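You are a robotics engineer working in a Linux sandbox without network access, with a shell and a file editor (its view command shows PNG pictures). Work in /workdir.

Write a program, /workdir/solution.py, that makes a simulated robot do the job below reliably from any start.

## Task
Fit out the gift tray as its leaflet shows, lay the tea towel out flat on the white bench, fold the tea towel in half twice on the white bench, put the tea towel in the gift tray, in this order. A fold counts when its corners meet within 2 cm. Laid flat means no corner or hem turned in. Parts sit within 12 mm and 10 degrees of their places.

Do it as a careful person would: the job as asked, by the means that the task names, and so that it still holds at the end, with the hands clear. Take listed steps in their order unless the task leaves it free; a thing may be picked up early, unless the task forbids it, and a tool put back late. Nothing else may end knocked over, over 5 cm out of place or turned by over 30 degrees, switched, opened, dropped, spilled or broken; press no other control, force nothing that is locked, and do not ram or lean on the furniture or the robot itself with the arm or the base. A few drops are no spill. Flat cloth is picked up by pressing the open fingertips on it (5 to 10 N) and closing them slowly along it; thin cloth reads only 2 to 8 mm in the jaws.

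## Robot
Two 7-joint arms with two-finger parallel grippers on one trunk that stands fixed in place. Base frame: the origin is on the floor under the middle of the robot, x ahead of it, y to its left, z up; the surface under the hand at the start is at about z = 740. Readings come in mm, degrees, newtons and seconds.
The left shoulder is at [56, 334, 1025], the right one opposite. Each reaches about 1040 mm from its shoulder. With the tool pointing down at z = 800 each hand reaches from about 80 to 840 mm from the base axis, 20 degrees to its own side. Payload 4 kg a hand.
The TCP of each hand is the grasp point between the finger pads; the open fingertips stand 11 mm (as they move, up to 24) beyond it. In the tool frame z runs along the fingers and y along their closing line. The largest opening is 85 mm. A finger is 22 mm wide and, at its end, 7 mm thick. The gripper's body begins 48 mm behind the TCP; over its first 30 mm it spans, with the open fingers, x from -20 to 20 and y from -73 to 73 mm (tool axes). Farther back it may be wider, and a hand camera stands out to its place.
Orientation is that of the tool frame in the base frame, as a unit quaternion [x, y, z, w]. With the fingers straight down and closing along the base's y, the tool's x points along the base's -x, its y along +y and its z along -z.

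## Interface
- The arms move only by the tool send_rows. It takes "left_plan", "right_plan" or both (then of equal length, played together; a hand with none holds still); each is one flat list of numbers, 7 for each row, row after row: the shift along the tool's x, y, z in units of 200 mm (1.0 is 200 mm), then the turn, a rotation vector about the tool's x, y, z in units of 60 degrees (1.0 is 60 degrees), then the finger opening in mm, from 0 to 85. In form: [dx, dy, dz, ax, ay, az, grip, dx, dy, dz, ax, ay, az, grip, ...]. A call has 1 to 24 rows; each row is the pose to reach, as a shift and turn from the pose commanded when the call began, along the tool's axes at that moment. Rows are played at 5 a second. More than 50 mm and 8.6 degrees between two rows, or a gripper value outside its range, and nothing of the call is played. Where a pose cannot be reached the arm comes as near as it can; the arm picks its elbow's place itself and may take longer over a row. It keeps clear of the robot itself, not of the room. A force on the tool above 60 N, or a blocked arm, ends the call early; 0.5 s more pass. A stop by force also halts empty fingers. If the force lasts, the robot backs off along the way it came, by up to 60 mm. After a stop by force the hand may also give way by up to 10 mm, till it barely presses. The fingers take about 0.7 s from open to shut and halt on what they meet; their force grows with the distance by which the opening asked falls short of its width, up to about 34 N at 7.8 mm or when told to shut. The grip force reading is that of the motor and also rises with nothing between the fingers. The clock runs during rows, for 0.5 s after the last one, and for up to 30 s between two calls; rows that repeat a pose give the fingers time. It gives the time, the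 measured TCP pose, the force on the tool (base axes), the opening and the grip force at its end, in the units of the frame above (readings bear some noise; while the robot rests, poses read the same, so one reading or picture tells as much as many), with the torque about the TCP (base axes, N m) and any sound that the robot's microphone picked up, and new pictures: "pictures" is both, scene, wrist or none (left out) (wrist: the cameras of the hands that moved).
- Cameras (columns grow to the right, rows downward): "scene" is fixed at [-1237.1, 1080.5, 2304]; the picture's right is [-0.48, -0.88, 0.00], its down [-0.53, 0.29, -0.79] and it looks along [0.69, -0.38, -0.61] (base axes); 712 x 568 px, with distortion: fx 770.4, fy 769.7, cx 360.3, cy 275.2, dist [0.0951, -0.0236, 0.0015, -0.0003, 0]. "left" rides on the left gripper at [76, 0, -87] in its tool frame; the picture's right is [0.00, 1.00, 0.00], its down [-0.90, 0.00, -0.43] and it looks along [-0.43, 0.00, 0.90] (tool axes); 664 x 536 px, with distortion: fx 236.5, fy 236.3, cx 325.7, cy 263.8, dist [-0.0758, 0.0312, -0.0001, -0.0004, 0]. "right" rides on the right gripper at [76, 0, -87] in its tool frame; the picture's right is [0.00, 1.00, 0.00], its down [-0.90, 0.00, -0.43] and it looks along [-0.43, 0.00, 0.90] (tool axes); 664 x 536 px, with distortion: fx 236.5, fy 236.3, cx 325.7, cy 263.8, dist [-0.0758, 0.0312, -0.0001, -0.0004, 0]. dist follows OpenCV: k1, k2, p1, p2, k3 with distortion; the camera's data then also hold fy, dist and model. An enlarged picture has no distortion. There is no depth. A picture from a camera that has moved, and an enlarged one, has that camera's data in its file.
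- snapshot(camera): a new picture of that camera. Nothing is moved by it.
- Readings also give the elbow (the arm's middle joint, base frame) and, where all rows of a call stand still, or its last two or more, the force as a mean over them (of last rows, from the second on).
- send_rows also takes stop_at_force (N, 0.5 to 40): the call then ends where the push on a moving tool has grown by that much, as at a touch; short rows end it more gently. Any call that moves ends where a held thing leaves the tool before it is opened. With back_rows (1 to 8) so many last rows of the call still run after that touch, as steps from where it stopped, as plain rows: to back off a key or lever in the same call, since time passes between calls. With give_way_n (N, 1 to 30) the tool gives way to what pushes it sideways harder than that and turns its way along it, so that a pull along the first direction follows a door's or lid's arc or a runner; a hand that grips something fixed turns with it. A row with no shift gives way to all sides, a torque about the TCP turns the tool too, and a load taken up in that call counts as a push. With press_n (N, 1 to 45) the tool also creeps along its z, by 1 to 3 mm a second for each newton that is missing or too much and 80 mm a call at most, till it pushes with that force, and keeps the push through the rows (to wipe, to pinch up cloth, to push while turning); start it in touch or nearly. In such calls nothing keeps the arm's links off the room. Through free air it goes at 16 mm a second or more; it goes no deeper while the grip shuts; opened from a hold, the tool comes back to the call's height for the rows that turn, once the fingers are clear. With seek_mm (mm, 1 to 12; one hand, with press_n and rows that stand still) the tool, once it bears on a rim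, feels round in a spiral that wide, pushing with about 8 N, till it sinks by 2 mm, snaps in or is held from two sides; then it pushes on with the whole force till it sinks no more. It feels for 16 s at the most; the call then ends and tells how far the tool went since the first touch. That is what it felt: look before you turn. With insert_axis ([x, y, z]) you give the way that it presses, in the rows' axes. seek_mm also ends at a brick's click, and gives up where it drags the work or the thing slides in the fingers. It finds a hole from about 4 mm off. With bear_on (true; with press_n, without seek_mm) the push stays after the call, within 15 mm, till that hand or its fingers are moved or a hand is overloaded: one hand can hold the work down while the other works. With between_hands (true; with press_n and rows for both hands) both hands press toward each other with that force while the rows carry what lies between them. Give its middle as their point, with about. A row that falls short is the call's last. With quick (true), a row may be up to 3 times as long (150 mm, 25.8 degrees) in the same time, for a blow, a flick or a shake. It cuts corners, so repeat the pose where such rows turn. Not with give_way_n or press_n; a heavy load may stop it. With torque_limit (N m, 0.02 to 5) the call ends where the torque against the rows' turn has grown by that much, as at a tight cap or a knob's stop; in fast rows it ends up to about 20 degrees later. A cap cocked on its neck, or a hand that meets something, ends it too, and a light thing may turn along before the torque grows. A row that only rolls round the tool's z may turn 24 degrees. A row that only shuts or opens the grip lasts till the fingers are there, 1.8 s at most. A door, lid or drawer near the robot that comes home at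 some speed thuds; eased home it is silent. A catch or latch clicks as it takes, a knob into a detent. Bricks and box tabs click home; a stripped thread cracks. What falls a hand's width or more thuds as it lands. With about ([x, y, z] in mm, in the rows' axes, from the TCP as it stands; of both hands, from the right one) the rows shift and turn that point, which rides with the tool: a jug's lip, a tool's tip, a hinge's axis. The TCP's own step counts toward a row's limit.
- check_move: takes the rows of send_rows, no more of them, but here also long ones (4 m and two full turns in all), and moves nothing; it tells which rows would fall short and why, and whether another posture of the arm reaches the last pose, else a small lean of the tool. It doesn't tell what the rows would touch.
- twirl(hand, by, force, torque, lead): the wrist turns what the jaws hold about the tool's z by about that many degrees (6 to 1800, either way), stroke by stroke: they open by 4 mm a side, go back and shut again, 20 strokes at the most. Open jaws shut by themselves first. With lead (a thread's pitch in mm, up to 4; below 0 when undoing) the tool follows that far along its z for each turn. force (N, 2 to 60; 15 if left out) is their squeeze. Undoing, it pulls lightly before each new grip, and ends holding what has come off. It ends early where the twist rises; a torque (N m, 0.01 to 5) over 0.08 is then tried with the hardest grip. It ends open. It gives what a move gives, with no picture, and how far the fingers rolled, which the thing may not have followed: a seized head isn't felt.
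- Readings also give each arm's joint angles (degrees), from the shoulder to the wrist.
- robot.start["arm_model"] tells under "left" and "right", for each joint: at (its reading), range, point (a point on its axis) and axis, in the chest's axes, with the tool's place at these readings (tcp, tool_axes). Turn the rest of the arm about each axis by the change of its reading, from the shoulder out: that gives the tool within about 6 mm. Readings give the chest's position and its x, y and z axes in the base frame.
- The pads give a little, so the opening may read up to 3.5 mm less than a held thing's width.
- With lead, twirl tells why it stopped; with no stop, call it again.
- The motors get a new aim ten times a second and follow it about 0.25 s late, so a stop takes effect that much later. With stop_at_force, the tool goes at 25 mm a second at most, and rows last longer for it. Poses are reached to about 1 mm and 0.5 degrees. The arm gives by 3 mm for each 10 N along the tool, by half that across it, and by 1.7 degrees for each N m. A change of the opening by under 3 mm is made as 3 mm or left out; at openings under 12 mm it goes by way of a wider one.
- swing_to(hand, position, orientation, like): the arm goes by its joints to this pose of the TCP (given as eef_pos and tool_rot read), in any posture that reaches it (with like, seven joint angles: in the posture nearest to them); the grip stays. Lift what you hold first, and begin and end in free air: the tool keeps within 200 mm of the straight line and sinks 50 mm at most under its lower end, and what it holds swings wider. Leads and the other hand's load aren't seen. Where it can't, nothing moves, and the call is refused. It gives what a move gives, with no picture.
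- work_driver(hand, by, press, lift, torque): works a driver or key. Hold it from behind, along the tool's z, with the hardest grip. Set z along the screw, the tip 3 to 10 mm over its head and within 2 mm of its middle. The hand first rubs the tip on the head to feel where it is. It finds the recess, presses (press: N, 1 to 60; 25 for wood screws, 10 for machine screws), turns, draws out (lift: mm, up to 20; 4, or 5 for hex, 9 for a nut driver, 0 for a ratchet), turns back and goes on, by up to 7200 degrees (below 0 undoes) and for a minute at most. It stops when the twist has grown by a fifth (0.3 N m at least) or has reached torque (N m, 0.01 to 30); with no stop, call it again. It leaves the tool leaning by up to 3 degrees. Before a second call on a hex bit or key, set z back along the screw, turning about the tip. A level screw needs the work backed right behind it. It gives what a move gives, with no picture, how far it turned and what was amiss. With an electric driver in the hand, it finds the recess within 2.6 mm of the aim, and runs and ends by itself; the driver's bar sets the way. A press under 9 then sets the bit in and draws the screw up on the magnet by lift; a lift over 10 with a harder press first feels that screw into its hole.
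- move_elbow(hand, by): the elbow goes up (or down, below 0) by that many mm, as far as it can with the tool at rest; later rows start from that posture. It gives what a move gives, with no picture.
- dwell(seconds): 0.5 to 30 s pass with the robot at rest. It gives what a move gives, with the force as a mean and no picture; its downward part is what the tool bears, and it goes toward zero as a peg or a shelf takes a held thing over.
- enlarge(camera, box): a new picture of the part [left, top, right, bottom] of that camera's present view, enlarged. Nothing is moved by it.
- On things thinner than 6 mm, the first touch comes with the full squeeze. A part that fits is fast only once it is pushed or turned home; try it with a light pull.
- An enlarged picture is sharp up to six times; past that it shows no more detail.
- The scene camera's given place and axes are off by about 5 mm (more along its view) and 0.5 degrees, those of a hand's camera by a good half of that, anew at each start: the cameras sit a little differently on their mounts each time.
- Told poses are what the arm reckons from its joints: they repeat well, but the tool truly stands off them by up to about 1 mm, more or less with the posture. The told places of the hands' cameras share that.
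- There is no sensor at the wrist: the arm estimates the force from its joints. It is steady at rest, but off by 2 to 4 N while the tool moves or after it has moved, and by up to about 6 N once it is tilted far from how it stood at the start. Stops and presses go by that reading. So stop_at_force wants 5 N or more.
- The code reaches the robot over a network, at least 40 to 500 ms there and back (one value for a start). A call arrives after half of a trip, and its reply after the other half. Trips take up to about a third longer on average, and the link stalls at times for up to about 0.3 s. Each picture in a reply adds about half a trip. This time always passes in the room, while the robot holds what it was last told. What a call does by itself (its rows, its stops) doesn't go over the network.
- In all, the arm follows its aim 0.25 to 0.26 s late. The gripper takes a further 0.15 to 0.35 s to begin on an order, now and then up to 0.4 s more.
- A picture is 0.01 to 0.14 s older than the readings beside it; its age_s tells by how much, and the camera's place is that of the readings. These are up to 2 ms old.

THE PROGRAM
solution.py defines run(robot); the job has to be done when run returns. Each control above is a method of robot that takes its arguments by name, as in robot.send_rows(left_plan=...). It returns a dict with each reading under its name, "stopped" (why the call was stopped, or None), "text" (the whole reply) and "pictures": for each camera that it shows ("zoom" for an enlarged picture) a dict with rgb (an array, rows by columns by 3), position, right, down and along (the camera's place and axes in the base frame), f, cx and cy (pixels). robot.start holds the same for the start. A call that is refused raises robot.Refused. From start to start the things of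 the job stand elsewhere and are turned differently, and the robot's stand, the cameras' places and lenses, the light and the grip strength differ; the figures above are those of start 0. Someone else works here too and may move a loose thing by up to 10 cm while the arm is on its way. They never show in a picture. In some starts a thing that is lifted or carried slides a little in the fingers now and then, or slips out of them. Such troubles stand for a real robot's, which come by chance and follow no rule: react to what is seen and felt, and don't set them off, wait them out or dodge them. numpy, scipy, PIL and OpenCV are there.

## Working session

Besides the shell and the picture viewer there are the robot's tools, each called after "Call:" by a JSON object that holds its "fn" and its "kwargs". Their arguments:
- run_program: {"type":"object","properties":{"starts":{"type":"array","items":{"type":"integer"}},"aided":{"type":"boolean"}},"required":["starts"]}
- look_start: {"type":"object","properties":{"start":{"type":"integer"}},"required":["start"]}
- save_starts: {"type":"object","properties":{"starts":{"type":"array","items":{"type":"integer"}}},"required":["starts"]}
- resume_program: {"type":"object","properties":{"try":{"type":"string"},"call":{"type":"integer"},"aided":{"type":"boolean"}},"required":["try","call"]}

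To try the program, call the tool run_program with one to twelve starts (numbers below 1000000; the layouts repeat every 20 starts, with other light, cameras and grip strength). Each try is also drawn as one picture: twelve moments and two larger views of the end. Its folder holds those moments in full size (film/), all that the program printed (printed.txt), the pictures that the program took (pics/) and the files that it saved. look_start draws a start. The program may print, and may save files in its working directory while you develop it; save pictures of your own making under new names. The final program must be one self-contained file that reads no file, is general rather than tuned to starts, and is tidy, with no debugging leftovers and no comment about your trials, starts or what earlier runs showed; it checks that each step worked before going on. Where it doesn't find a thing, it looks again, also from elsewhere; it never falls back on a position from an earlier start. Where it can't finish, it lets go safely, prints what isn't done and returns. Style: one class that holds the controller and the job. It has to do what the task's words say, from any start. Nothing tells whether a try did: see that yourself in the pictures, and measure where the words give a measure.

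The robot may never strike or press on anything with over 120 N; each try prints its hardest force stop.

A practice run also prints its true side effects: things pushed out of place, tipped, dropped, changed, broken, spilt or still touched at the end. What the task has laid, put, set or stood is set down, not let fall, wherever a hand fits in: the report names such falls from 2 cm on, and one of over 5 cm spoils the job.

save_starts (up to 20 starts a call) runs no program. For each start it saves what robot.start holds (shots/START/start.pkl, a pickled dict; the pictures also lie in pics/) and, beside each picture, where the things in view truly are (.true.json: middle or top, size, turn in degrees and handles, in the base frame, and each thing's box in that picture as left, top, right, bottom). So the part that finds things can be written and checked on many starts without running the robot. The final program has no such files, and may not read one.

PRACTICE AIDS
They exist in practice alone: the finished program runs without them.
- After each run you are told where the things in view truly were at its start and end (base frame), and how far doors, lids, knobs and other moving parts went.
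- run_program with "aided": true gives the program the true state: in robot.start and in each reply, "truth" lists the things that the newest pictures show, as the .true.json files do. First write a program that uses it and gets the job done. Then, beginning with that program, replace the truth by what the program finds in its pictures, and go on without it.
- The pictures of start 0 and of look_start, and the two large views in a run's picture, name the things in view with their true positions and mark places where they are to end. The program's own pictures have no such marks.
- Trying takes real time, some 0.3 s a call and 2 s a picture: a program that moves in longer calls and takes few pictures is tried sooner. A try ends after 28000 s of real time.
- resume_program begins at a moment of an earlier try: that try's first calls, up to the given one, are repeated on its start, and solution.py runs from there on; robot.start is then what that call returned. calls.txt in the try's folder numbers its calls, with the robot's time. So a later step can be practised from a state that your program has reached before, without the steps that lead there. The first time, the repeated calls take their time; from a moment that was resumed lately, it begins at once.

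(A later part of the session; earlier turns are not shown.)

```bash
cd /workdir/dev; wc -l p/*.py dbg.py fbase.py g3.py mk.sh t37.py; cat p/0head.py
```

```text
  492 p/0head.py
  123 p/1move.py
  192 p/2tray.py
  450 p/3towel.py
   78 dbg.py
   46 fbase.py
   54 g3.py
    2 mk.sh
   48 t37.py
 1485 total
"""Fits out the gift tray, then spreads the tea towel, folds it twice and lays it in the tray.

Lengths are in mm and angles in degrees, in the robot's base frame.
"""
import re

import cv2
import numpy as np
from scipy import ndimage
from scipy.optimize import least_squares
from scipy.spatial import cKDTree
from scipy.spatial.transform import Rotation

UP = np.array([0.0, 0.0, 1.0])
HANDS = ('left', 'right')
SIDE, OTHER = {'left': 1, 'right': -1}, {'left': 'right', 'right': 'left'}
SHOULDER = {'left': np.array([60.0, 330.0, 1025.0]), 'right': np.array([60.0, -330.0, 1025.0])}
UPPER_ARM, FOREARM, HAND = 421.0, 314.0, 310.0
TIP = 23.5
CAMERA = np.array([76.0, 0.0, -87.0])
# Parts of a hand camera's view; the fingers hide what lies under row 290.
VIEW, WIDE, CLOSE, BROAD = (160, 0, 500, 290), (180, 0, 664, 290), (190, 20, 470, 290), (120, 0, 532, 290)
BELOW = (236, 180, 416, 330)

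BENCH = 740.0
TRAY, TRAY_FLOOR, RIM, SLOT = 264.0, 744.0, 770.0, 70.0
DIVIDER, PART_HEIGHT, BOX_WIDTH, PART_TOP = 263.0, 42.0, 50.0, 787.0
# The leaflet's boxes in its order: length, place along the narrow bay, and where the bay has room to lower it.
BOXES = {'pink': (110.0, 76.0, (55.0, 102.5)), 'blue': (75.0, -17.5, (-40.0, 102.5)), 'yellow': (65.0, -92.0, (-90.0, 104.0))}
BOX_ROW, BOX_GRIP = 104.5, 39.0
TOWEL, STRIPE = (313.0, 433.0), 18.0
# For each hand: where the towel hangs from it, the other hand's bearing and joints when it reaches for the towel,
# and how far aside that hand looks from, so as to have the bare wall behind the towel.
HANGING = {'left': ((550, 300), 55, (55, 30, 0, 130, 0, -70, 0), (145, 60)),
           'right': ((520, 200), -65, (-90, 62, -65, 113, -35, 58, 125), (55, -55))}
EYE, HIGHEST = 1005.0, 1525.0
FACING = {'left': 120.0, 'right': 270.0}
# Warmth and greenness against the white bench.
HUE = {'pink': (0.03, -0.11), 'blue': (-0.22, -0.02), 'yellow': (0.24, 0.075)}


class Stuck(Exception):
    """A step can't be finished."""


def vec(*parts):
    return np.hstack(parts).astype(float)


def unit(v):
    return np.asarray(v, float) / max(np.linalg.norm(v), 1e-9)


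def heading(degrees):
    return vec(np.cos(np.radians(degrees)), np.sin(np.radians(degrees)))


def bearing(v):
    return np.degrees(np.arctan2(v[1], v[0]))


def wrapped(angle, middle=0.0, period=360.0):
    return middle + (angle - middle + period / 2) % period - period / 2


def turned(vector):
    return Rotation.from_rotvec(vector, degrees=True).as_matrix()


def downward(yaw, lean=0.0, roll=0.0):
    """Tool axes for fingers pointing down; lean tips them about their closing line, roll along it."""
    return Rotation.from_euler('ZYX', [yaw, 180 - lean, roll], degrees=True).as_matrix()


def pose(tip, yaw, lean=0.0, roll=0.0):
    """Tool pose that puts the shut fingertips at tip."""
    axes = downward(yaw, lean, roll)
    return vec(tip) - TIP * axes[:, 2], axes


def camera_pose(place, z, yaw):
    return vec(place, z) - downward(yaw) @ CAMERA, downward(yaw)


def level(at, way, back=0.0):
    """Pose with the fingers level and the camera above them, that far short of at."""
    return at - back * vec(heading(way), 0), downward(180 + way, -90)


PARKED = {'left': pose((350, 680, 1050), 180), 'right': pose((420, -340, 1000), 180)}


def posture(hand, at, axes):
    """Where wrist and elbow are, from the shoulder, with the elbow as high as it goes."""
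    wrist = at - HAND * axes[:, 2] - SHOULDER[hand]
    line, span = unit(wrist), np.clip(np.linalg.norm(wrist), 200, 730)
    foot = (UPPER_ARM ** 2 - FOREARM ** 2 + span ** 2) / (2 * span)
    return wrist, foot * line + np.sqrt(UPPER_ARM ** 2 - foot ** 2) * unit(UP - line[2] * line)


def strain(hand, at, axes, reach=685):
    """How far a pose lies outside of what the arm reaches at ease with its elbow up; 0 inside."""
    wrist, elbow = posture(hand, at, axes)
    span, bend = np.linalg.norm(wrist), np.degrees(np.arccos(np.clip(unit(wrist - elbow) @ axes[:, 2], -1, 1)))
    cramp = max(0, 70 - elbow[:2] @ unit(wrist[:2])) / 3 + max(0, 160 - np.linalg.norm((wrist + SHOULDER[hand] - SHOULDER[OTHER[hand]])[:2]))
    return abs(span - np.clip(span, 285, reach)) + cramp + 2 * max(0, bend - 104)


def twist(hand, at, axes):
    """How far the wrist is turned from the middle of its range."""
    return wrapped(bearing((axes[0, 0] - axes[1, 1], axes[1, 0] + axes[0, 1])) - bearing(at - SHOULDER[hand]))


def turn_between(hand, start, goal):
    """The turn about the vertical, the way round that the wrist can go, and the tilt left over in the tool's axes."""
    yaw = np.subtract(*[bearing(at - SHOULDER[hand]) + twist(hand, at, axes) for at, axes, _ in (goal, start)])
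    yaw = wrapped(yaw) if abs(wrapped(yaw)) < 45 else yaw
    return yaw, Rotation.from_matrix(start[1].T @ turned(-yaw * UP) @ goal[1]).as_rotvec(degrees=True)


def eased(hand, at, axes, pivot=None, free=lambda at, axes: True):
    """The pose tilted about the fingertips or a pivot, to or from the shoulder, by as little as arm and room need."""
    pivot = at + TIP * axes[:, 2] if pivot is None else pivot
    hinge = vec(heading(bearing(at - SHOULDER[hand]) - 90), 0)
    tried = []
    for tilt in sorted(range(-50, 71), key=abs):
        tilted = pivot + turned(tilt * hinge) @ (at - pivot), turned(tilt * hinge) @ axes
        tried.append((strain(hand, *tilted) + 15 * (not free(*tilted)), tilted))
        if not tried[-1][0]:
            break
    return min(tried, key=lambda entry: entry[0])[1]


def reaching(hand, tip, yaw):
    return eased(hand, *pose(tip, yaw))


def hull(opening):
    """The hand's outermost points in the tool's frame: fingertips, knuckles, body and camera."""
    rings = ((0, 11, opening / 2 + 7, 21), (0, 14, opening / 2 + 24, -22), (0, 20, opening / 2 + 38, -48), (76, 22, 26, -72))
    return np.array([(middle + i * x, j * y, z) for middle, x, y, z in rings for i in (-1, 1) for j in (-1, 1)])


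def scooping(edge, opening):
    """Pose, rolled far over, that puts the outer edge of the lower fingertip at edge."""
    axes = downward(180, 0, 50)
    beyond = np.interp(opening, (0, 20, 40, 60), (TIP, 22.8, 21, 17.7))
    return edge - beyond * axes[:, 2] + np.sign(axes[2, 1]) * (opening / 2 + 7) * axes[:, 1], axes, opening


def lift(points, z):
    return np.concatenate([points, np.broadcast_to(z, points.shape[:-1])[..., None]], -1)


def raster(centre, half, step):
    """Places on a grid round centre, x along the rows and y along the columns."""
    lines = [c + np.arange(-h, h + 1e-6, step) for c, h in zip(centre, np.broadcast_to(half, 2))]
    return np.stack(np.meshgrid(*lines, indexing='ij'), -1)


def project(pic, points):
    rays = points - pic['position']
    depth = np.maximum(rays @ pic['along'], 1e-3)
    x, y = rays @ pic['right'] / depth, rays @ pic['down'] / depth
    if 'dist' in pic:
        k1, k2, p1, p2, k3 = pic['dist']
        r2 = np.minimum(x * x + y * y, 4.0)
        scale = 1 + k1 * r2 + k2 * r2 ** 2 + k3 * r2 ** 3
        x, y = x * scale + 2 * p1 * x * y + p2 * (r2 + 2 * x * x), y * scale + p1 * (r2 + 2 * y * y) + 2 * p2 * x * y
    return np.stack([pic['f'] * x + pic['cx'], pic.get('fy', pic['f']) * y + pic['cy']], -1)


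def sample(pic, places, z):
    """The picture's colours at a 2-D array of places; nan where they are out of view or behind the fingers."""
    uv = project(pic, lift(places, z)).astype(np.float32)
    rgb = cv2.remap(pic['rgb'].astype(np.float32), uv[..., 0], uv[..., 1], cv2.INTER_LINEAR)
    rows, columns = pic['rgb'].shape[:2]
    fingers = VIEW[3] if 'dist' in pic else rows - 1
    rgb[(uv < 0).any(-1) | (uv[..., 0] > columns - 1) | (uv[..., 1] > fingers)] = np.nan
    return rgb


def tints(pic, places, z, blur=0):
    """Warmth, greenness and lightness, as log ratios to the bench."""
    rgb = sample(pic, places, z)
    logs, clipped = np.log(rgb + 4) - pic['white'], rgb > 252
    least = np.where(clipped, logs, -np.inf).max(-1, keepdims=True)
    sound = np.where(clipped, -np.inf, logs).max(-1, keepdims=True)
    logs = np.where(clipped, np.maximum(logs, np.where(np.isfinite(sound), sound, least)), logs)
    tint = np.float32(logs @ np.array([[1, -0.5, 1 / 3], [0, 1, 1 / 3], [-1, -0.5, 1 / 3]]))
    return cv2.GaussianBlur(tint, (0, 0), blur) if blur else tint


def bench_colour(pic):
    """The logarithms of the commonest bright colour in a wide view."""
    rgb = cv2.GaussianBlur(sample(pic, raster(pic['position'][:2], 450, 4), BENCH), (0, 0), 0.8).reshape(-1, 3)
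    rgb = rgb[np.isfinite(rgb[:, 0])]
    level = np.percentile(rgb.mean(1), 70)
    logs = np.log(rgb[(rgb.mean(1) > 0.72 * level) & (rgb.max(1) <= max(250, np.percentile(rgb.max(1), 40)))] + 4)
    hues = logs - logs.mean(1, keepdims=True)
    white = np.median(hues, 0)
    for radius in (0.045, 0.03, 0.018, 0.018):
        away = np.linalg.norm(hues - white, axis=1)
        white = np.median(hues[away <= max(radius, away.min())], 0)
    return white + np.log(level + 4)


def likeness(tint, name, spread):
    hue = vec(HUE[name])
    depth = np.clip(tint[..., :2] @ hue / (hue @ hue), 1, 1.5)
    away = np.linalg.norm(tint[..., :2] - depth[..., None] * hue, axis=-1) / spread
    return np.nan_to_num(np.exp(-away ** 2) * (tint[..., 2] > -0.8))


def beige(tint):
    return np.nan_to_num(np.clip((tint[..., 0] - 0.035) / 0.06, 0, 1) * (tint[..., 1] > -0.03) * (tint[..., 2] > -0.9))


def purple(tint):
    return (tint[..., 1] < -0.16) & (tint[..., 0] < 0.0)


def green(tint):
    return (tint[..., 1] > 0.17) & (tint[..., 0] < 0.25) & (tint[..., 2] > -1.1)


def best_rectangle(score, places, size, angles, rim, gap):
    """The rectangle with the most score just inside its outline and the least outside: contrast, centre, angle."""
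    step = places[1, 0, 0] - places[0, 0, 0]
    around = raster((0, 0), step * np.ceil((np.hypot(*size) / 2 + rim + gap) / step), step)
    best = (-1.0, None, None)
    for angle in angles:
        out = np.maximum(np.abs(around @ heading(angle)) - size[0] / 2, np.abs(around @ heading(angle + 90)) - size[1] / 2)
        inner, outer = (out <= 0) & (out > -rim), (out > gap) & (out <= gap + rim)
        match = cv2.filter2D(np.float32(score), -1, np.float32(inner / inner.sum() - outer / outer.sum()),
                             borderType=cv2.BORDER_CONSTANT)
        index = np.unravel_index(np.argmax(match), match.shape)
        if match[index] > best[0]:
            best = (float(match[index]), places[index], float(angle))
    return best


def outline(pic, centre, angle, size, z, span, pieces, strength):
    """Rows of x, y and side: where the colour's slope is strongest across each piece of a rectangle's sides."""
    found = []
    across = np.arange(-span - 2, span + 2.01, 0.25)
    for side in range(4):
        out, along = heading(angle + 90 * side), heading(angle + 90 * side + 90)
        middle = centre + out * size[side % 2] / 2
        cuts = np.linspace(-1, 1, pieces + 1) * (size[1 - side % 2] / 2 - span - 2)
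        for a, b in zip(cuts, cuts[1:]):
            places = middle + np.linspace(a, b, 40)[:, None, None] * along + across[:, None] * out
            slope = ndimage.gaussian_filter1d(np.median(tints(pic, places, z), 0), 3, axis=0, order=1)[8:-8]
            if np.isfinite(slope).all() and strength(slope).max() > 1:
                found.append((*(middle + (a + b) / 2 * along + across[8 + np.argmax(strength(slope))] * out), side))
    return np.array(found).reshape(-1, 3)


def misfit(points, sides, angle, size):
    """How far points, given from a rectangle's centre, lie outside their sides."""
    sides = sides.astype(int)
    out = np.array([heading(angle + 90 * side) for side in range(4)])[sides]
    return (points * out).sum(1) - np.asarray(size)[sides % 2] / 2


def corrected(pic, fix):
    """The picture with its camera shifted and turned along its own axes."""
    frame = np.column_stack([pic['right'], pic['down'], pic['along']])
    right, down, along = (frame @ turned(fix[3:])).T
    return dict(pic, position=pic['position'] + frame @ fix[:3], right=right, down=down, along=along)


def fit_rim(pic, centre, angle, whole):
    """Fits the inner edge of the tray's rim, all of it or only round the wide bay: centre, angle, edge points."""
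    start = vec(centre, angle)
    for span in (16, 7, 3):
        points = outline(pic, centre, angle, (TRAY, TRAY), RIM, span, 6,
                         lambda slope: -slope[:, 0] * slope[:, 2].clip(0) / 4e-5)
        if not whole:
            points = points[(points[:, :2] - centre) @ heading(angle + 90) < SLOT - 15]

        def errors(x):
            return vec(misfit(points[:, :2] - x[:2], points[:, 2], x[2], (x[3], x[3])), (x[:3] - start) / 50,
                       (x[3] - TRAY) * (0.02 if whole else 2))
        fit = least_squares(errors, vec(centre, angle, TRAY), loss='cauchy')
        centre, angle = fit.x[:2], fit.x[2]
    return centre, angle, points[np.abs(fit.fun[:-4]) < 1.5]


def calibrate(pics, centre, angle):
    """The camera's error on its mount, from views of the tray's rim at several turns of the hand."""
    rays = []
    for pic in pics:
        centre, angle, points = fit_rim(pic, centre, angle, True)
        frame = np.column_stack([pic['right'], pic['down'], pic['along']])
        rays.append(((lift(points[:, :2], RIM) - pic['position']) @ frame, points[:, 2]))

    def errors(x):
        parts = [x[:3] / 6, x[3:6] / 0.6]
        for pic, (local, sides) in zip(pics, rays):
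            true = corrected(pic, x[:6])
            ways = local @ np.array([true['right'], true['down'], true['along']])
            hits = true['position'] + ways * (RIM - true['position'][2]) / ways[:, 2:]
            parts.append(misfit(hits[:, :2] - x[6:8], sides, x[8], (TRAY, TRAY)))
        return np.concatenate(parts)
    fit = least_squares(errors, vec(np.zeros(6), centre, angle), loss='soft_l1')
    return fit.x[:6], fit.x[6:8], fit.x[8], np.sum(np.abs(fit.fun[6:]) < 1)


def spot_box(pic, colour, places, z, allowed=True):
    tint = tints(pic, places, z, 0.6)
    reach = int(8 / (places[1, 0, 0] - places[0, 0, 0])) | 1
    score = ndimage.grey_closing(likeness(tint, colour, 0.085), reach) * allowed
    return best_rectangle(score, places, (BOXES[colour][0], BOX_WIDTH), range(0, 180, 6), 10, 2)


def fit_lid(pic, centre, angle, size, z):
    """Fits a box's top in space: its middle, its axes and the share of its outline that was seen to fit."""
    seen = size
    for span in (7, 3):
        points = outline(pic, centre, angle, seen, z, span, 4, lambda slope: np.linalg.norm(slope * (4, 6, 1), axis=1) / 0.012)
        fit = least_squares(lambda x: vec(misfit(points[:, :2] - x[:2], points[:, 2], x[2], x[3:]),
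                                          (x - vec(centre, angle, seen)) / 30),
                            vec(centre, angle, seen), loss='cauchy')
        centre, angle, seen = fit.x[:2], fit.x[2], fit.x[3:]
    rays = lift(points[:, :2], z) - pic['position']

    def errors(x):
        axes = Rotation.from_euler('ZYX', x[3:], degrees=True).as_matrix()
        hits = pic['position'] + rays * ((x[:3] - pic['position']) @ axes[:, 2] / (rays @ axes[:, 2]))[:, None]
        return vec(misfit(((hits - x[:3]) @ axes)[:, :2], points[:, 2], 0, size), (x[:3] - vec(centre, z)) / 150, x[4:] / 40)
    fit = least_squares(errors, vec(centre, z, angle, 0, 0), loss='cauchy', f_scale=0.4)
    sides = np.bincount(points[np.abs(fit.fun[:-5]) < 0.8, 2].astype(int), minlength=4)
    return fit.x[:3], Rotation.from_euler('ZYX', fit.x[3:], degrees=True).as_matrix(), sides.sum() / 16 * (sides.min() > 1)


def fit_divider(pic, centre, angle):
    """Fits the top edge of the standing divider, seen from above: centre, angle and length."""
    along, across = heading(angle), heading(angle + 90)
    s, t = np.arange(-175, 175, 0.5), np.arange(-25, 25.1, 0.25)
    card = purple(tints(pic, centre + s[:, None, None] * along + t[:, None] * across, PART_TOP))
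    labels, count = ndimage.label(ndimage.binary_closing(card, np.ones((9, 1))))
    if not count:
        return centre, angle, 0.0
    blob = labels == 1 + np.argmax([rows.stop - rows.start for rows, _ in ndimage.find_objects(labels)])
    rows = np.flatnonzero(blob.any(1))
    middles = blob[rows] @ t / blob[rows].sum(1)
    offset, slope = least_squares(lambda x: x[0] + x[1] * s[rows] - middles, (0, 0), loss='cauchy', f_scale=0.5).x
    middle = (s[rows[0]] + s[rows[-1]]) / 2
    return centre + middle * along + (offset + slope * middle) * across, angle + np.degrees(slope), s[rows[-1]] - s[rows[0]]


def straight_edge(slope):
    """Strength of every straight line across the columns, by its slant and its row in the middle column."""
    slants = np.arange(-0.4, 0.401, 0.01)
    rows, columns = np.indices(slope.shape)
    return slants, np.array([ndimage.map_coordinates(slope, (rows + slant * (columns - columns.mean()), columns), order=1).mean(1)
                             for slant in slants])


def towel_in(pic, places, allowed, z=BENCH + 3):
    """The places that the towel covers, the pieces of its stripes, longest first, and the middles of its butterflies."""
    tint = tints(pic, places, z, 0.8)
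    cream, dyed = tint[..., 0] + 0.7 * tint[..., 1], purple(tint) | green(tint)
    # Highlights lose their colour, the bench's cast included.
    peak = np.nan_to_num(np.exp(pic['white'].max() + tint[..., 2] + tint[..., 0] / 2))
    least = 0.04 + np.clip((peak - 215) / 35, 0, 1) * (min(0, np.percentile(cream[peak > np.percentile(peak, 94)], 25)) - 0.012)
    cloth = ((cream > least) & (cream < 0.25) & (tint[..., 2] > -0.8) | dyed) & allowed
    cloth = ndimage.binary_opening(ndimage.binary_fill_holes(ndimage.binary_closing(cloth, iterations=3)), np.ones((4, 4)))
    labels, count = ndimage.label(cloth)
    printed = np.bincount(labels[dyed], minlength=count + 1)[1:]
    if printed.max(initial=0) < 100:
        return np.empty((0, 2)), [], []
    cloth = labels == 1 + np.argmax(np.bincount(labels.ravel())[1:] * (printed >= 100))
    stripes = purple(tint) & cloth
    leaves = ndimage.distance_transform_edt(stripes) > 5
    labels, count = ndimage.label(ndimage.binary_dilation(stripes & ~ndimage.binary_dilation(leaves, iterations=6), iterations=3))
    pieces = [places[(labels == k + 1) & stripes] for k in range(count)]
    labels, _ = ndimage.label(dyed & cloth)
    marks = [places[labels == k].mean(0) for k in np.unique(labels[ndimage.distance_transform_edt(labels) > 5])]
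    return places[cloth], sorted(pieces, key=extent, reverse=True), marks


def hanging_tip(pic, place, way, leftmost):
    """Where the hanging towel's lowest point shows on the upright plane through place; None if it hangs too high."""
    aside, z = np.moveaxis(raster((leftmost / 2 - 70, EYE + 38), (leftmost / 2 + 70, 34), 1), -1, 0)
    places = place + aside[..., None] * heading(way + 90)
    tint = tints(pic, places, z, 1.2)
    cream = tint[..., 0] + 0.7 * tint[..., 1]
    labels, _ = ndimage.label(ndimage.binary_opening((cream > np.nanpercentile(cream, 30) + 0.07) | purple(tint) | green(tint), np.ones((2, 2))))
    cloth = np.isin(labels, labels[labels[:, -1] > 0, -1])
    if cloth.sum() < 60:
        return None
    lowest = z[cloth].min()
    lobes, _ = ndimage.label(cloth & (z < lowest + 10))
    return vec(places[lobes == lobes[cloth & (z == lowest)][0]].mean(0), lowest)


def crossing(eyes, points):
    """Where the lines of sight from the eyes through the points meet."""
    across = [np.eye(3) - np.outer(*[unit(point - eye)] * 2) for eye, point in zip(eyes, points)]
    return np.linalg.solve(sum(across), sum(matrix @ eye for matrix, eye in zip(across, eyes)))


def ends(points):
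    """The two points that lie farthest apart, the one with the greater y first."""
    hull = cv2.convexHull(np.float32(points))[:, 0]
    pair = np.unravel_index(np.argmax(np.linalg.norm(hull[:, None] - hull, axis=-1)), (len(hull), len(hull)))
    return sorted(hull[list(pair)].astype(float), key=lambda point: -point[1])


def extent(points):
    return np.linalg.norm(np.subtract(*ends(points)))


def near(points, place, radius):
    return points[np.linalg.norm(points - place, axis=1) < radius]


def stripe_corner(cloth, stripe, end, body=None):
    """The corner at a stripe's end, with the bearings from it along the stripe and across the towel."""
    centre = near(stripe, end, 45).mean(0)
    along = bearing(centre - near(stripe, end, 14).mean(0))
    body = near(cloth, centre, 70).mean(0) - centre if body is None else body
    across = along + 90 * np.sign(heading(along + 90) @ body + 1e-6)
    return centre + (end - centre) @ heading(along) * heading(along) - STRIPE * heading(across), along, across


def hem_corners(cloth, stripe):
    """The corners at both ends of a stripe that runs from left to right, and whether the towel lies beyond it."""
    left, right = ends(stripe)
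    out = heading(bearing(left - right) - 90)
    aside = (near(cloth, (left + right) / 2, 150) - left) @ out
    beyond = np.sum(aside > 30) > np.sum(aside < -30)
    return {hand: stripe_corner(cloth, stripe, end, out if beyond else -out) for hand, end in zip(HANDS, (left, right))}, beyond


def outermost(cloth, stripes, way):
    """The corner that sticks out farthest at that bearing, with the bearings of its hems."""
    point = cloth[np.argmax(cloth @ heading(way))]
    for stripe in stripes:
        for end in ends(stripe):
            if extent(stripe) > 30 and np.linalg.norm(end - point) < 32:
                corner = stripe_corner(cloth, stripe, end)
                if np.linalg.norm(corner[0] - point) < 16:
                    return corner
    inward = bearing(near(cloth, point, 55).mean(0) - point)
    return point, inward - 45, inward + 45


def tips(cloth, stripes):
    """The corners of the towel's outline, the sharpest first."""
    return sorted((outermost(cloth, stripes, way) for way in range(0, 360, 20)), key=lambda corner: len(near(cloth, corner[0], 60)))


def flaw(cloth, stripe):
    """By how much a long hem falls short, in its length or at a corner, of lying out straight."""
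    gaps = [np.linalg.norm(cloth - point, axis=1).min() for point, _, _ in hem_corners(cloth, stripe)[0].values()]
    return max(TOWEL[1] - extent(stripe) - 4, *gaps)


def narrowing(hems):
    """By how much the stripes' left and right ends lie closer together than on a flat towel."""
    return TOWEL[0] - 2 * STRIPE - np.linalg.norm(np.subtract(*map(ends, hems)), axis=1)


def lies_square(hems):
    """Whether the two stripes lie along the bench, the one squarely behind the other."""
    (a, b), (c, d) = map(ends, hems)
    return narrowing(hems).max() < 35 and abs(np.linalg.norm(a - d) - np.linalg.norm(b - c)) < 30 and abs(bearing(a - b) - 90) < 10


def followed(points, marks, moved):
    """Where points of the towel's left half are now, going by the six butterflies nearest to its left hem."""
    if min(len(marks), len(moved)) >= 6:
        old, new = (np.array(sorted(group, key=lambda mark: -mark[1])[:6]) @ (1, 1j) for group in (marks, moved))
        new = new[np.abs((old - old.mean())[:, None] - (new - new.mean())).argmin(1)]
        turn = np.exp(1j * np.angle(np.vdot(old - old.mean(), new - new.mean())))
        if np.abs(turn * (old - old.mean()) - new + new.mean()).max() < 12:
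            now = turn * (points @ (1, 1j) - old.mean()) + new.mean()
            return np.stack([now.real, now.imag], -1)
    raise Stuck("the tea towel's upper half doesn't lie flat")


def oblong(cloth):
    """The least rectangle round the cloth: middle, size along x and y, turn, and the widest gap at its corners."""
    turn = wrapped(cv2.minAreaRect(np.float32(cloth))[2], 0, 90)
    axes = np.array([heading(turn), heading(turn + 90)])
    local = cloth @ axes.T
    low, high = np.percentile(local, (0.3, 99.7), axis=0)
    gap = max(np.linalg.norm(local - (x, y), axis=1).min() for x in (low[0], high[0]) for y in (low[1], high[1]))
    return (low + high) / 2 @ axes, high - low, turn, gap
```

```bash
cd /workdir/dev; cat p/1move.py
```

```text
class GiftJob:
    """Controls the two arms and does the job."""

    def __init__(self, robot):
        self.robot = robot
        self.at, self.axes, self.white, self.yaw = {}, {}, {}, {}
        self.read(robot.start)
        self.grip = {hand: min(85.0, self.width(hand)) for hand in HANDS}
        self.fix = {hand: np.zeros(6) for hand in HANDS}
        self.tray, self.skew = None, 0.0
        self.edge = self.side = self.board = self.foot = None

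    # Moving

    def read(self, reply):
        self.reply = reply
        for hand in HANDS:
            self.at[hand] = vec(reply[hand + '_eef_pos'])
            self.axes[hand] = Rotation.from_quat(reply[hand + '_tool_rot']).as_matrix()
        return reply

    def tip(self, hand):
        return self.at[hand] + TIP * self.axes[hand][:, 2]

    def width(self, hand):
        return self.reply[hand + '_grip_width']

    def holding(self, hand):
        return self.grip[hand] in (0, BOX_GRIP) and self.width(hand) > self.grip[hand] + 0.8

    def shifted(self, hand, shift, grip=None):
        return self.at[hand] + shift, self.axes[hand], self.grip[hand] if grip is None else grip

    def play(self, paths, **options):
        """Sends rows of (position, axes, opening) for each hand; tells whether all of them were played."""
        count = max(len(path) for path in paths.values())
        paths = {hand: list(path) + [path[-1]] * (count - len(path)) for hand, path in paths.items()}
        first = 0
        while first < count:
            plans, last, held = {}, min(first + 24, count), list(filter(self.holding, paths))
            for hand, path in paths.items():
                rows, back = [], self.axes[hand].T
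                for at, axes, grip in path[first:last]:
                    turn = Rotation.from_matrix(back @ axes).as_rotvec(degrees=True)
                    rows += [*(back @ (at - self.at[hand]) / 200), *(turn / 60), grip]
                    self.grip[hand] = grip
                plans[hand + '_plan'] = [float(value) for value in rows]
            stopped = self.read(self.robot.send_rows(pictures='none', **plans, **options))['stopped']
            if stopped:
                # Cloth that settles between the fingers ends a call too, though it is still held.
                if 'left the tool' not in stopped or not all(map(self.holding, held)):
                    return False
                row = re.search(r'row (\d+)', stopped)
                first = first + int(row[1]) - 1 if row else last
                continue
            if 'press_n' not in options and any(np.linalg.norm(self.at[hand] - path[last - 1][0]) > 12 for hand, path in paths.items()):
                return False
            first = last
        return True

    def move(self, ways, step=42.0, rest=0, **options):
        """Moves the hands together along straight lines through their (position, axes[, opening]) waypoints."""
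        highest = SHOULDER['right'][2] + posture('right', self.at['right'], self.axes['right'])[1][2]
        if 'right' in ways and self.axes['right'][2, 2] < -0.7 and self.reply['right_elbow'][2] < highest - 45:
            self.read(self.robot.move_elbow(hand='right', by=float(highest - self.reply['right_elbow'][2])))
        paths = {hand: [] for hand in ways}
        now = {hand: self.shifted(hand, 0) for hand in ways}
        for k in range(max(len(way) for way in ways.values())):
            goal = {hand: (*way[min(k, len(way) - 1)], now[hand][2])[:3] for hand, way in ways.items()}
            turns = {hand: turn_between(hand, now[hand], goal[hand]) for hand in ways}
            count = 1 + int(max(max(np.linalg.norm(goal[hand][0] - now[hand][0]) / step,
                                    (abs(yaw) + np.linalg.norm(tilt)) / 7.5) for hand, (yaw, tilt) in turns.items()))
            for hand, (yaw, tilt) in turns.items():
                at, axes, _ = now[hand]
                paths[hand] += [(at + s * (goal[hand][0] - at), turned(s * yaw * UP) @ axes @ turned(s * tilt), goal[hand][2])
                                for s in np.linspace(0, 1, count + 1)[1:]]
            now = goal
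        return self.play({hand: path + path[-1:] * rest for hand, path in paths.items()}, **options)

    def go(self, hand, *waypoints, **options):
        return self.move({hand: waypoints}, **options)

    def swing(self, hand, at, axes, like=None):
        """Goes to a pose by the joints, into the posture like that or else the one with the elbow up."""
        if like is None:
            like = vec(SIDE[hand] * -bearing(at - SHOULDER[hand]), 20, 0, 90, 0, 70, SIDE[hand] * -twist(hand, at, axes))
            like += vec(-25, 5, -40, 10, 15, 0, -15) * (hand == 'left')
        try:
            self.read(self.robot.swing_to(hand=hand, position=at.tolist(), like=vec(like).tolist(),
                                          orientation=Rotation.from_matrix(axes).as_quat().tolist()))
        except self.robot.Refused:
            return self.go(hand, (at, axes))
        return np.linalg.norm(self.at[hand] - at) < 8

    def travel(self, hand, at, axes, rise):
        """Rises and goes with open fingers to a pose in free air; puts right an arm that has got into a twist."""
        arrived = self.go(hand, self.shifted(hand, UP * max(0, rise - self.tip(hand)[2])), (at, axes, 85), rest=1)
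        joints = self.reply[hand + '_joint angles']
        if at[2] > 900 and not (arrived and abs(joints[0]) < 110 and joints[1] > 5 and -100 < joints[2] < 25 + 45 * (hand == 'right')):
            self.swing(hand, at, axes)

    def park(self, hand):
        if np.linalg.norm(self.at[hand] - PARKED[hand][0]) > 10:
            self.travel(hand, *PARKED[hand], 900)

    def let_go(self, hand, opening):
        self.go(hand, *[self.shifted(hand, 0, opening)] * 2, self.shifted(hand, 80 * UP))

    # Looking

    def picture(self, hand, box=None):
        reply = self.robot.enlarge(camera=hand, box=list(box)) if box else self.robot.snapshot(camera=hand)
        pic = corrected(reply['pictures']['zoom' if box else hand], self.fix[hand])
        if hand not in self.white:
            self.white[hand] = bench_colour(pic)
        return dict(pic, white=self.white[hand])

    def view(self, place, z, yaw=180, box=None, hand='left'):
        """Takes a picture with that hand's camera above place."""
        self.travel(hand, *eased(hand, *camera_pose(place, z, yaw), vec(place, BENCH)), min(z - 110, 890))
        return self.picture(hand, box)
```

```bash
cd /workdir/dev; cat p/2tray.py
```

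```text
    # The tray and its parts

    def in_tray(self, x, y, z):
        return vec(self.tray + x * heading(self.skew) + y * heading(self.skew + 90), z)

    def survey(self):
        """Finds the tray, and with it the errors of the hands' cameras."""
        self.move({hand: [self.shifted(hand, vec(min(0, 430 - self.at[hand][0]), 0, max(0, 1080 - self.at[hand][2])))]
                   for hand in HANDS})
        self.swing('right', *PARKED['right'])
        self.swing('left', *camera_pose((480, 150), 1200, 180))
        self.search_tray()
        self.park('left')
        self.view(self.tray + (60, 0), 1130, hand='right')
        for hand in ('right', 'left'):
            views = [self.view(self.tray - 35 * heading(yaw), 1075, yaw, VIEW, hand) for yaw in (270, 180, 90)]
            fix, centre, angle, count = calibrate(views, self.tray, self.skew)
            if count > 45:
                self.fix[hand], self.tray, self.skew = fix, centre, angle
            if hand == 'right':
                self.park(hand)

    def search_tray(self):
        for place in ((480, 60), (520, -120), (450, 300)):
            pic, places = self.view(place, 1200), raster((450, place[1] - 50), (300, 450), 4)
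            contrast, centre, angle = best_rectangle(beige(tints(pic, places, RIM - 4, 0.6)), places,
                                                     (TRAY + 6, TRAY + 6), range(-40, 45, 5), 24, 2)
            if contrast > 0.5:
                self.tray, self.skew = centre, angle
                return
        raise Stuck("the gift tray wasn't found")

    def rim_seen(self, pic):
        """Measures the tray anew; tells whether it is in the picture."""
        centre, angle, points = fit_rim(pic, self.tray, self.skew, False)
        seen = np.bincount(points[:, 2].astype(int) % 2, minlength=2).min() > 2
        if seen:
            self.tray, self.skew = centre, angle
        return seen

    def view_tray(self):
        for yaw in (180, 150, 210):
            pic = self.view(self.in_tray(30, 40, 0)[:2], 1075, yaw + self.skew, VIEW)
            if self.rim_seen(pic):
                return pic
            self.search_tray()
        raise Stuck("the gift tray's rim can't be measured")

    def overviews(self):
        """Wide pictures of the bench, the parts' side first, each with the places in it that a hand can get at."""
        for dx, dy in ((90, 680), (40, 250), (10, 560), (40, 800), (60, 0)):
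            place = self.tray + (dx, dy)
            places = raster((self.tray[0] + 50, place[1]), (270, 390), 3)
            yield self.view(place, 1200), places, self.clear_of_leaflet(places)

    def clear_of_leaflet(self, places):
        x, y = np.moveaxis(places - self.tray, -1, 0)
        return (x < 90) | (y > 640) | (np.maximum(np.abs(x), np.abs(y)) < TRAY / 2 + 10)

    def carry(self, z, x, y):
        """Lifts the left hand's load to z and takes it over that place of the tray; tells whether it is still held."""
        here, goal = self.tip('left'), self.in_tray(x, y, z)
        way = [self.shifted('left', UP * 25), self.shifted('left', UP * (z - here[2]))]
        if here[1] > goal[1] + 300:
            way.append(pose((max(goal[0], 420), here[1] - 100, z), 180 + self.skew))
            way.append(pose((max(goal[0], 420), goal[1] + 200, z), 180 + self.skew))
        return self.go('left', *way, pose(goal, 180 + self.skew), rest=1) and self.holding('left')

    def find_divider(self):
        for pic, places, allowed in self.overviews():
            contrast, centre, angle = best_rectangle(purple(tints(pic, places, PART_TOP - 7, 0.6)) & allowed, places, (255, 8),
                                                     range(-90, 90, 3), 10, 10)
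            for _ in range(2 * (contrast > 0.45)):
                pic = self.view(centre - 35 * heading(180 + angle), 1075, 180 + angle, VIEW)
                guess, (centre, angle, length) = centre, fit_divider(pic, centre, angle)
                if abs(length - DIVIDER) < 10 and np.linalg.norm(centre - guess) < 15:
                    return centre, wrapped(angle, 0, 180)
        raise Stuck("the divider wasn't found standing")

    def take(self, top, axes, depth, opening, thickness):
        """Grips the thing whose top has that middle; tells whether it is in the fingers."""
        grasp = top + (depth - TIP) * axes[:, 2]
        self.go('left', (grasp - 45 * axes[:, 2], axes, opening), rest=2)
        if self.go('left', (grasp, axes), step=15, rest=1, stop_at_force=12):
            self.play({'left': [self.shifted('left', 0, BOX_GRIP * (thickness > BOX_GRIP))] * 3})
            if abs(self.width('left') - thickness) < 2.5:
                return True
        self.let_go('left', opening)
        return False

    def divider_seated(self):
        slot = self.in_tray(0, SLOT, 0)[:2]
        centre, angle, length = fit_divider(self.view_tray(), slot, self.skew)
        return length > 230 and abs((centre - slot) @ heading(self.skew + 90)) < 6 and abs(angle - self.skew) < 3

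    def seat_divider(self, offset):
        """Presses the divider, held that far from its middle, down lightly and jiggles it into its slots."""
        yaw = 180 + self.skew
        middle, k = self.in_tray(offset, SLOT, 800), np.arange(10)
        self.go('left', pose(middle, yaw), rest=2)
        self.play({'left': [self.shifted('left', 0)] * 6}, press_n=6)
        for size in (1, 1.7, 2.4, 3, 3, 4, 5, 6):
            if self.tip('left')[2] < 775 or self.width('left') < 1:
                break
            k += 10
            waves = size * np.sin(2 * np.pi * k[:, None] / (10, 6, 14))
            self.play({'left': [(vec(middle[:2] + wave[:2], self.at['left'][2]), downward(yaw + 0.3 * wave[2]), 0)
                                for wave in waves]}, press_n=6)
        self.play({'left': [self.shifted('left', 0)] * 4}, press_n=10)

    def fit_in_divider(self):
        for offset in (0, 45, -45, 20, 75, -75):
            centre, angle = self.find_divider()
            if not self.take(vec(centre + offset * heading(angle), PART_TOP), downward(180 + angle), 17, 13, 3):
                continue
            if self.carry(850, offset, SLOT):
                self.rim_seen(self.picture('left', WIDE))
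                self.seat_divider(offset)
            self.let_go('left', 16)
            if self.divider_seated():
                return
        raise Stuck("the divider isn't in its slots")

    def measure_box(self, colour, centre, angle):
        """Looks closely at a box: the middle and the axes of its lid, or None."""
        best = (0.0, None)
        for turn in (0, 25, -25):
            yaw = wrapped(angle + turn, 180, 180)
            pic = self.view(centre + turn * heading(yaw + 90), 960, yaw, CLOSE)
            places = raster(centre, 130, 2)
            contrast, centre, angle = spot_box(pic, colour, places, PART_TOP, self.clear_of_leaflet(places))
            if contrast < 0.3 and turn:
                break
            middle, axes, share = fit_lid(pic, centre, angle, (BOXES[colour][0], BOX_WIDTH), PART_TOP)
            if contrast > 0.3 and share > best[0] and axes[2, 2] > 0.75:
                best = (share, (middle, axes))
            if best[0] > 0.75:
                break
        return best[1]

    def find_box(self, colour):
        for pic, places, allowed in self.overviews():
            contrast, centre, angle = spot_box(pic, colour, places, PART_TOP, allowed)
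            lid = contrast > 0.22 and self.measure_box(colour, centre, angle)
            if lid:
                return lid
        raise Stuck(f"the {colour} box wasn't found")

    def box_seated(self, colour):
        """Looks whether the box is at its place, and feels with a light press whether it is all the way down."""
        pic = self.view_tray()
        goal = self.in_tray(BOXES[colour][1], BOX_ROW, PART_TOP)
        contrast, centre, angle = spot_box(pic, colour, raster(goal[:2], 90, 2), PART_TOP)
        if contrast < 0.2 or np.linalg.norm(centre - goal[:2]) > 11:
            return False
        self.go('left', (*pose(goal + 40 * UP, 180 + self.skew), 0), rest=2)
        self.go('left', pose(goal + UP, 180 + self.skew), step=12, stop_at_force=12)
        return self.tip('left')[2] < PART_TOP + 4

    def lower_box(self, colour):
        """Lowers the held box where the bay has most room for it and slides it to its place."""
        _, place, entry = BOXES[colour]
        yaw = 180 + self.skew
        for dx, dy in ((0, 0), (-4, -1), (4, -1), (0, -3), (-8, 0), (8, 0)):
            self.go('left', pose(self.in_tray(entry[0] + dx, entry[1] + dy, 828), yaw), rest=1)
            if self.go('left', pose(self.in_tray(entry[0] + dx, entry[1] + dy, 788), yaw), step=12, stop_at_force=12):
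                return self.go('left', pose(self.in_tray(entry[0] + dx, BOX_ROW, 788), yaw),
                               pose(self.in_tray(place, BOX_ROW, 788), yaw), step=10)
            self.go('left', self.shifted('left', UP * (830 - self.tip('left')[2])))
        self.go('left', pose(self.in_tray(0, -40, 830), yaw))
        self.go('left', pose(self.in_tray(0, -40, 774), yaw), step=12, stop_at_force=12)

    def fit_in_box(self, colour):
        for _ in range(6):
            middle, lid = self.find_box(colour)
            yaw = wrapped(bearing(lid[:, 0]), 180, 180)
            lean = np.degrees(np.arcsin(-lid[:2, 2] @ heading(yaw)))
            beside_divider = np.linalg.norm((middle - self.in_tray(0, BOX_ROW, 0))[:2] / (150, 30)) < 1
            if beside_divider and middle[2] < PART_TOP + 5:
                return self.box_seated(colour)
            depth = min(13, middle[2] - PART_TOP) if beside_divider else 13
            roll = np.degrees(np.arcsin(lid[:2, 2] @ heading(yaw + 90)))
            if not self.take(middle, downward(yaw, lean * (abs(lean) > 3.5), roll * (abs(roll) > 10)), depth, 62, BOX_WIDTH):
                continue
            if self.carry(855, *BOXES[colour][2]):
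                self.rim_seen(self.picture('left', WIDE))
                self.lower_box(colour)
            self.let_go('left', 56)
            if self.box_seated(colour):
                return True
        return False
```

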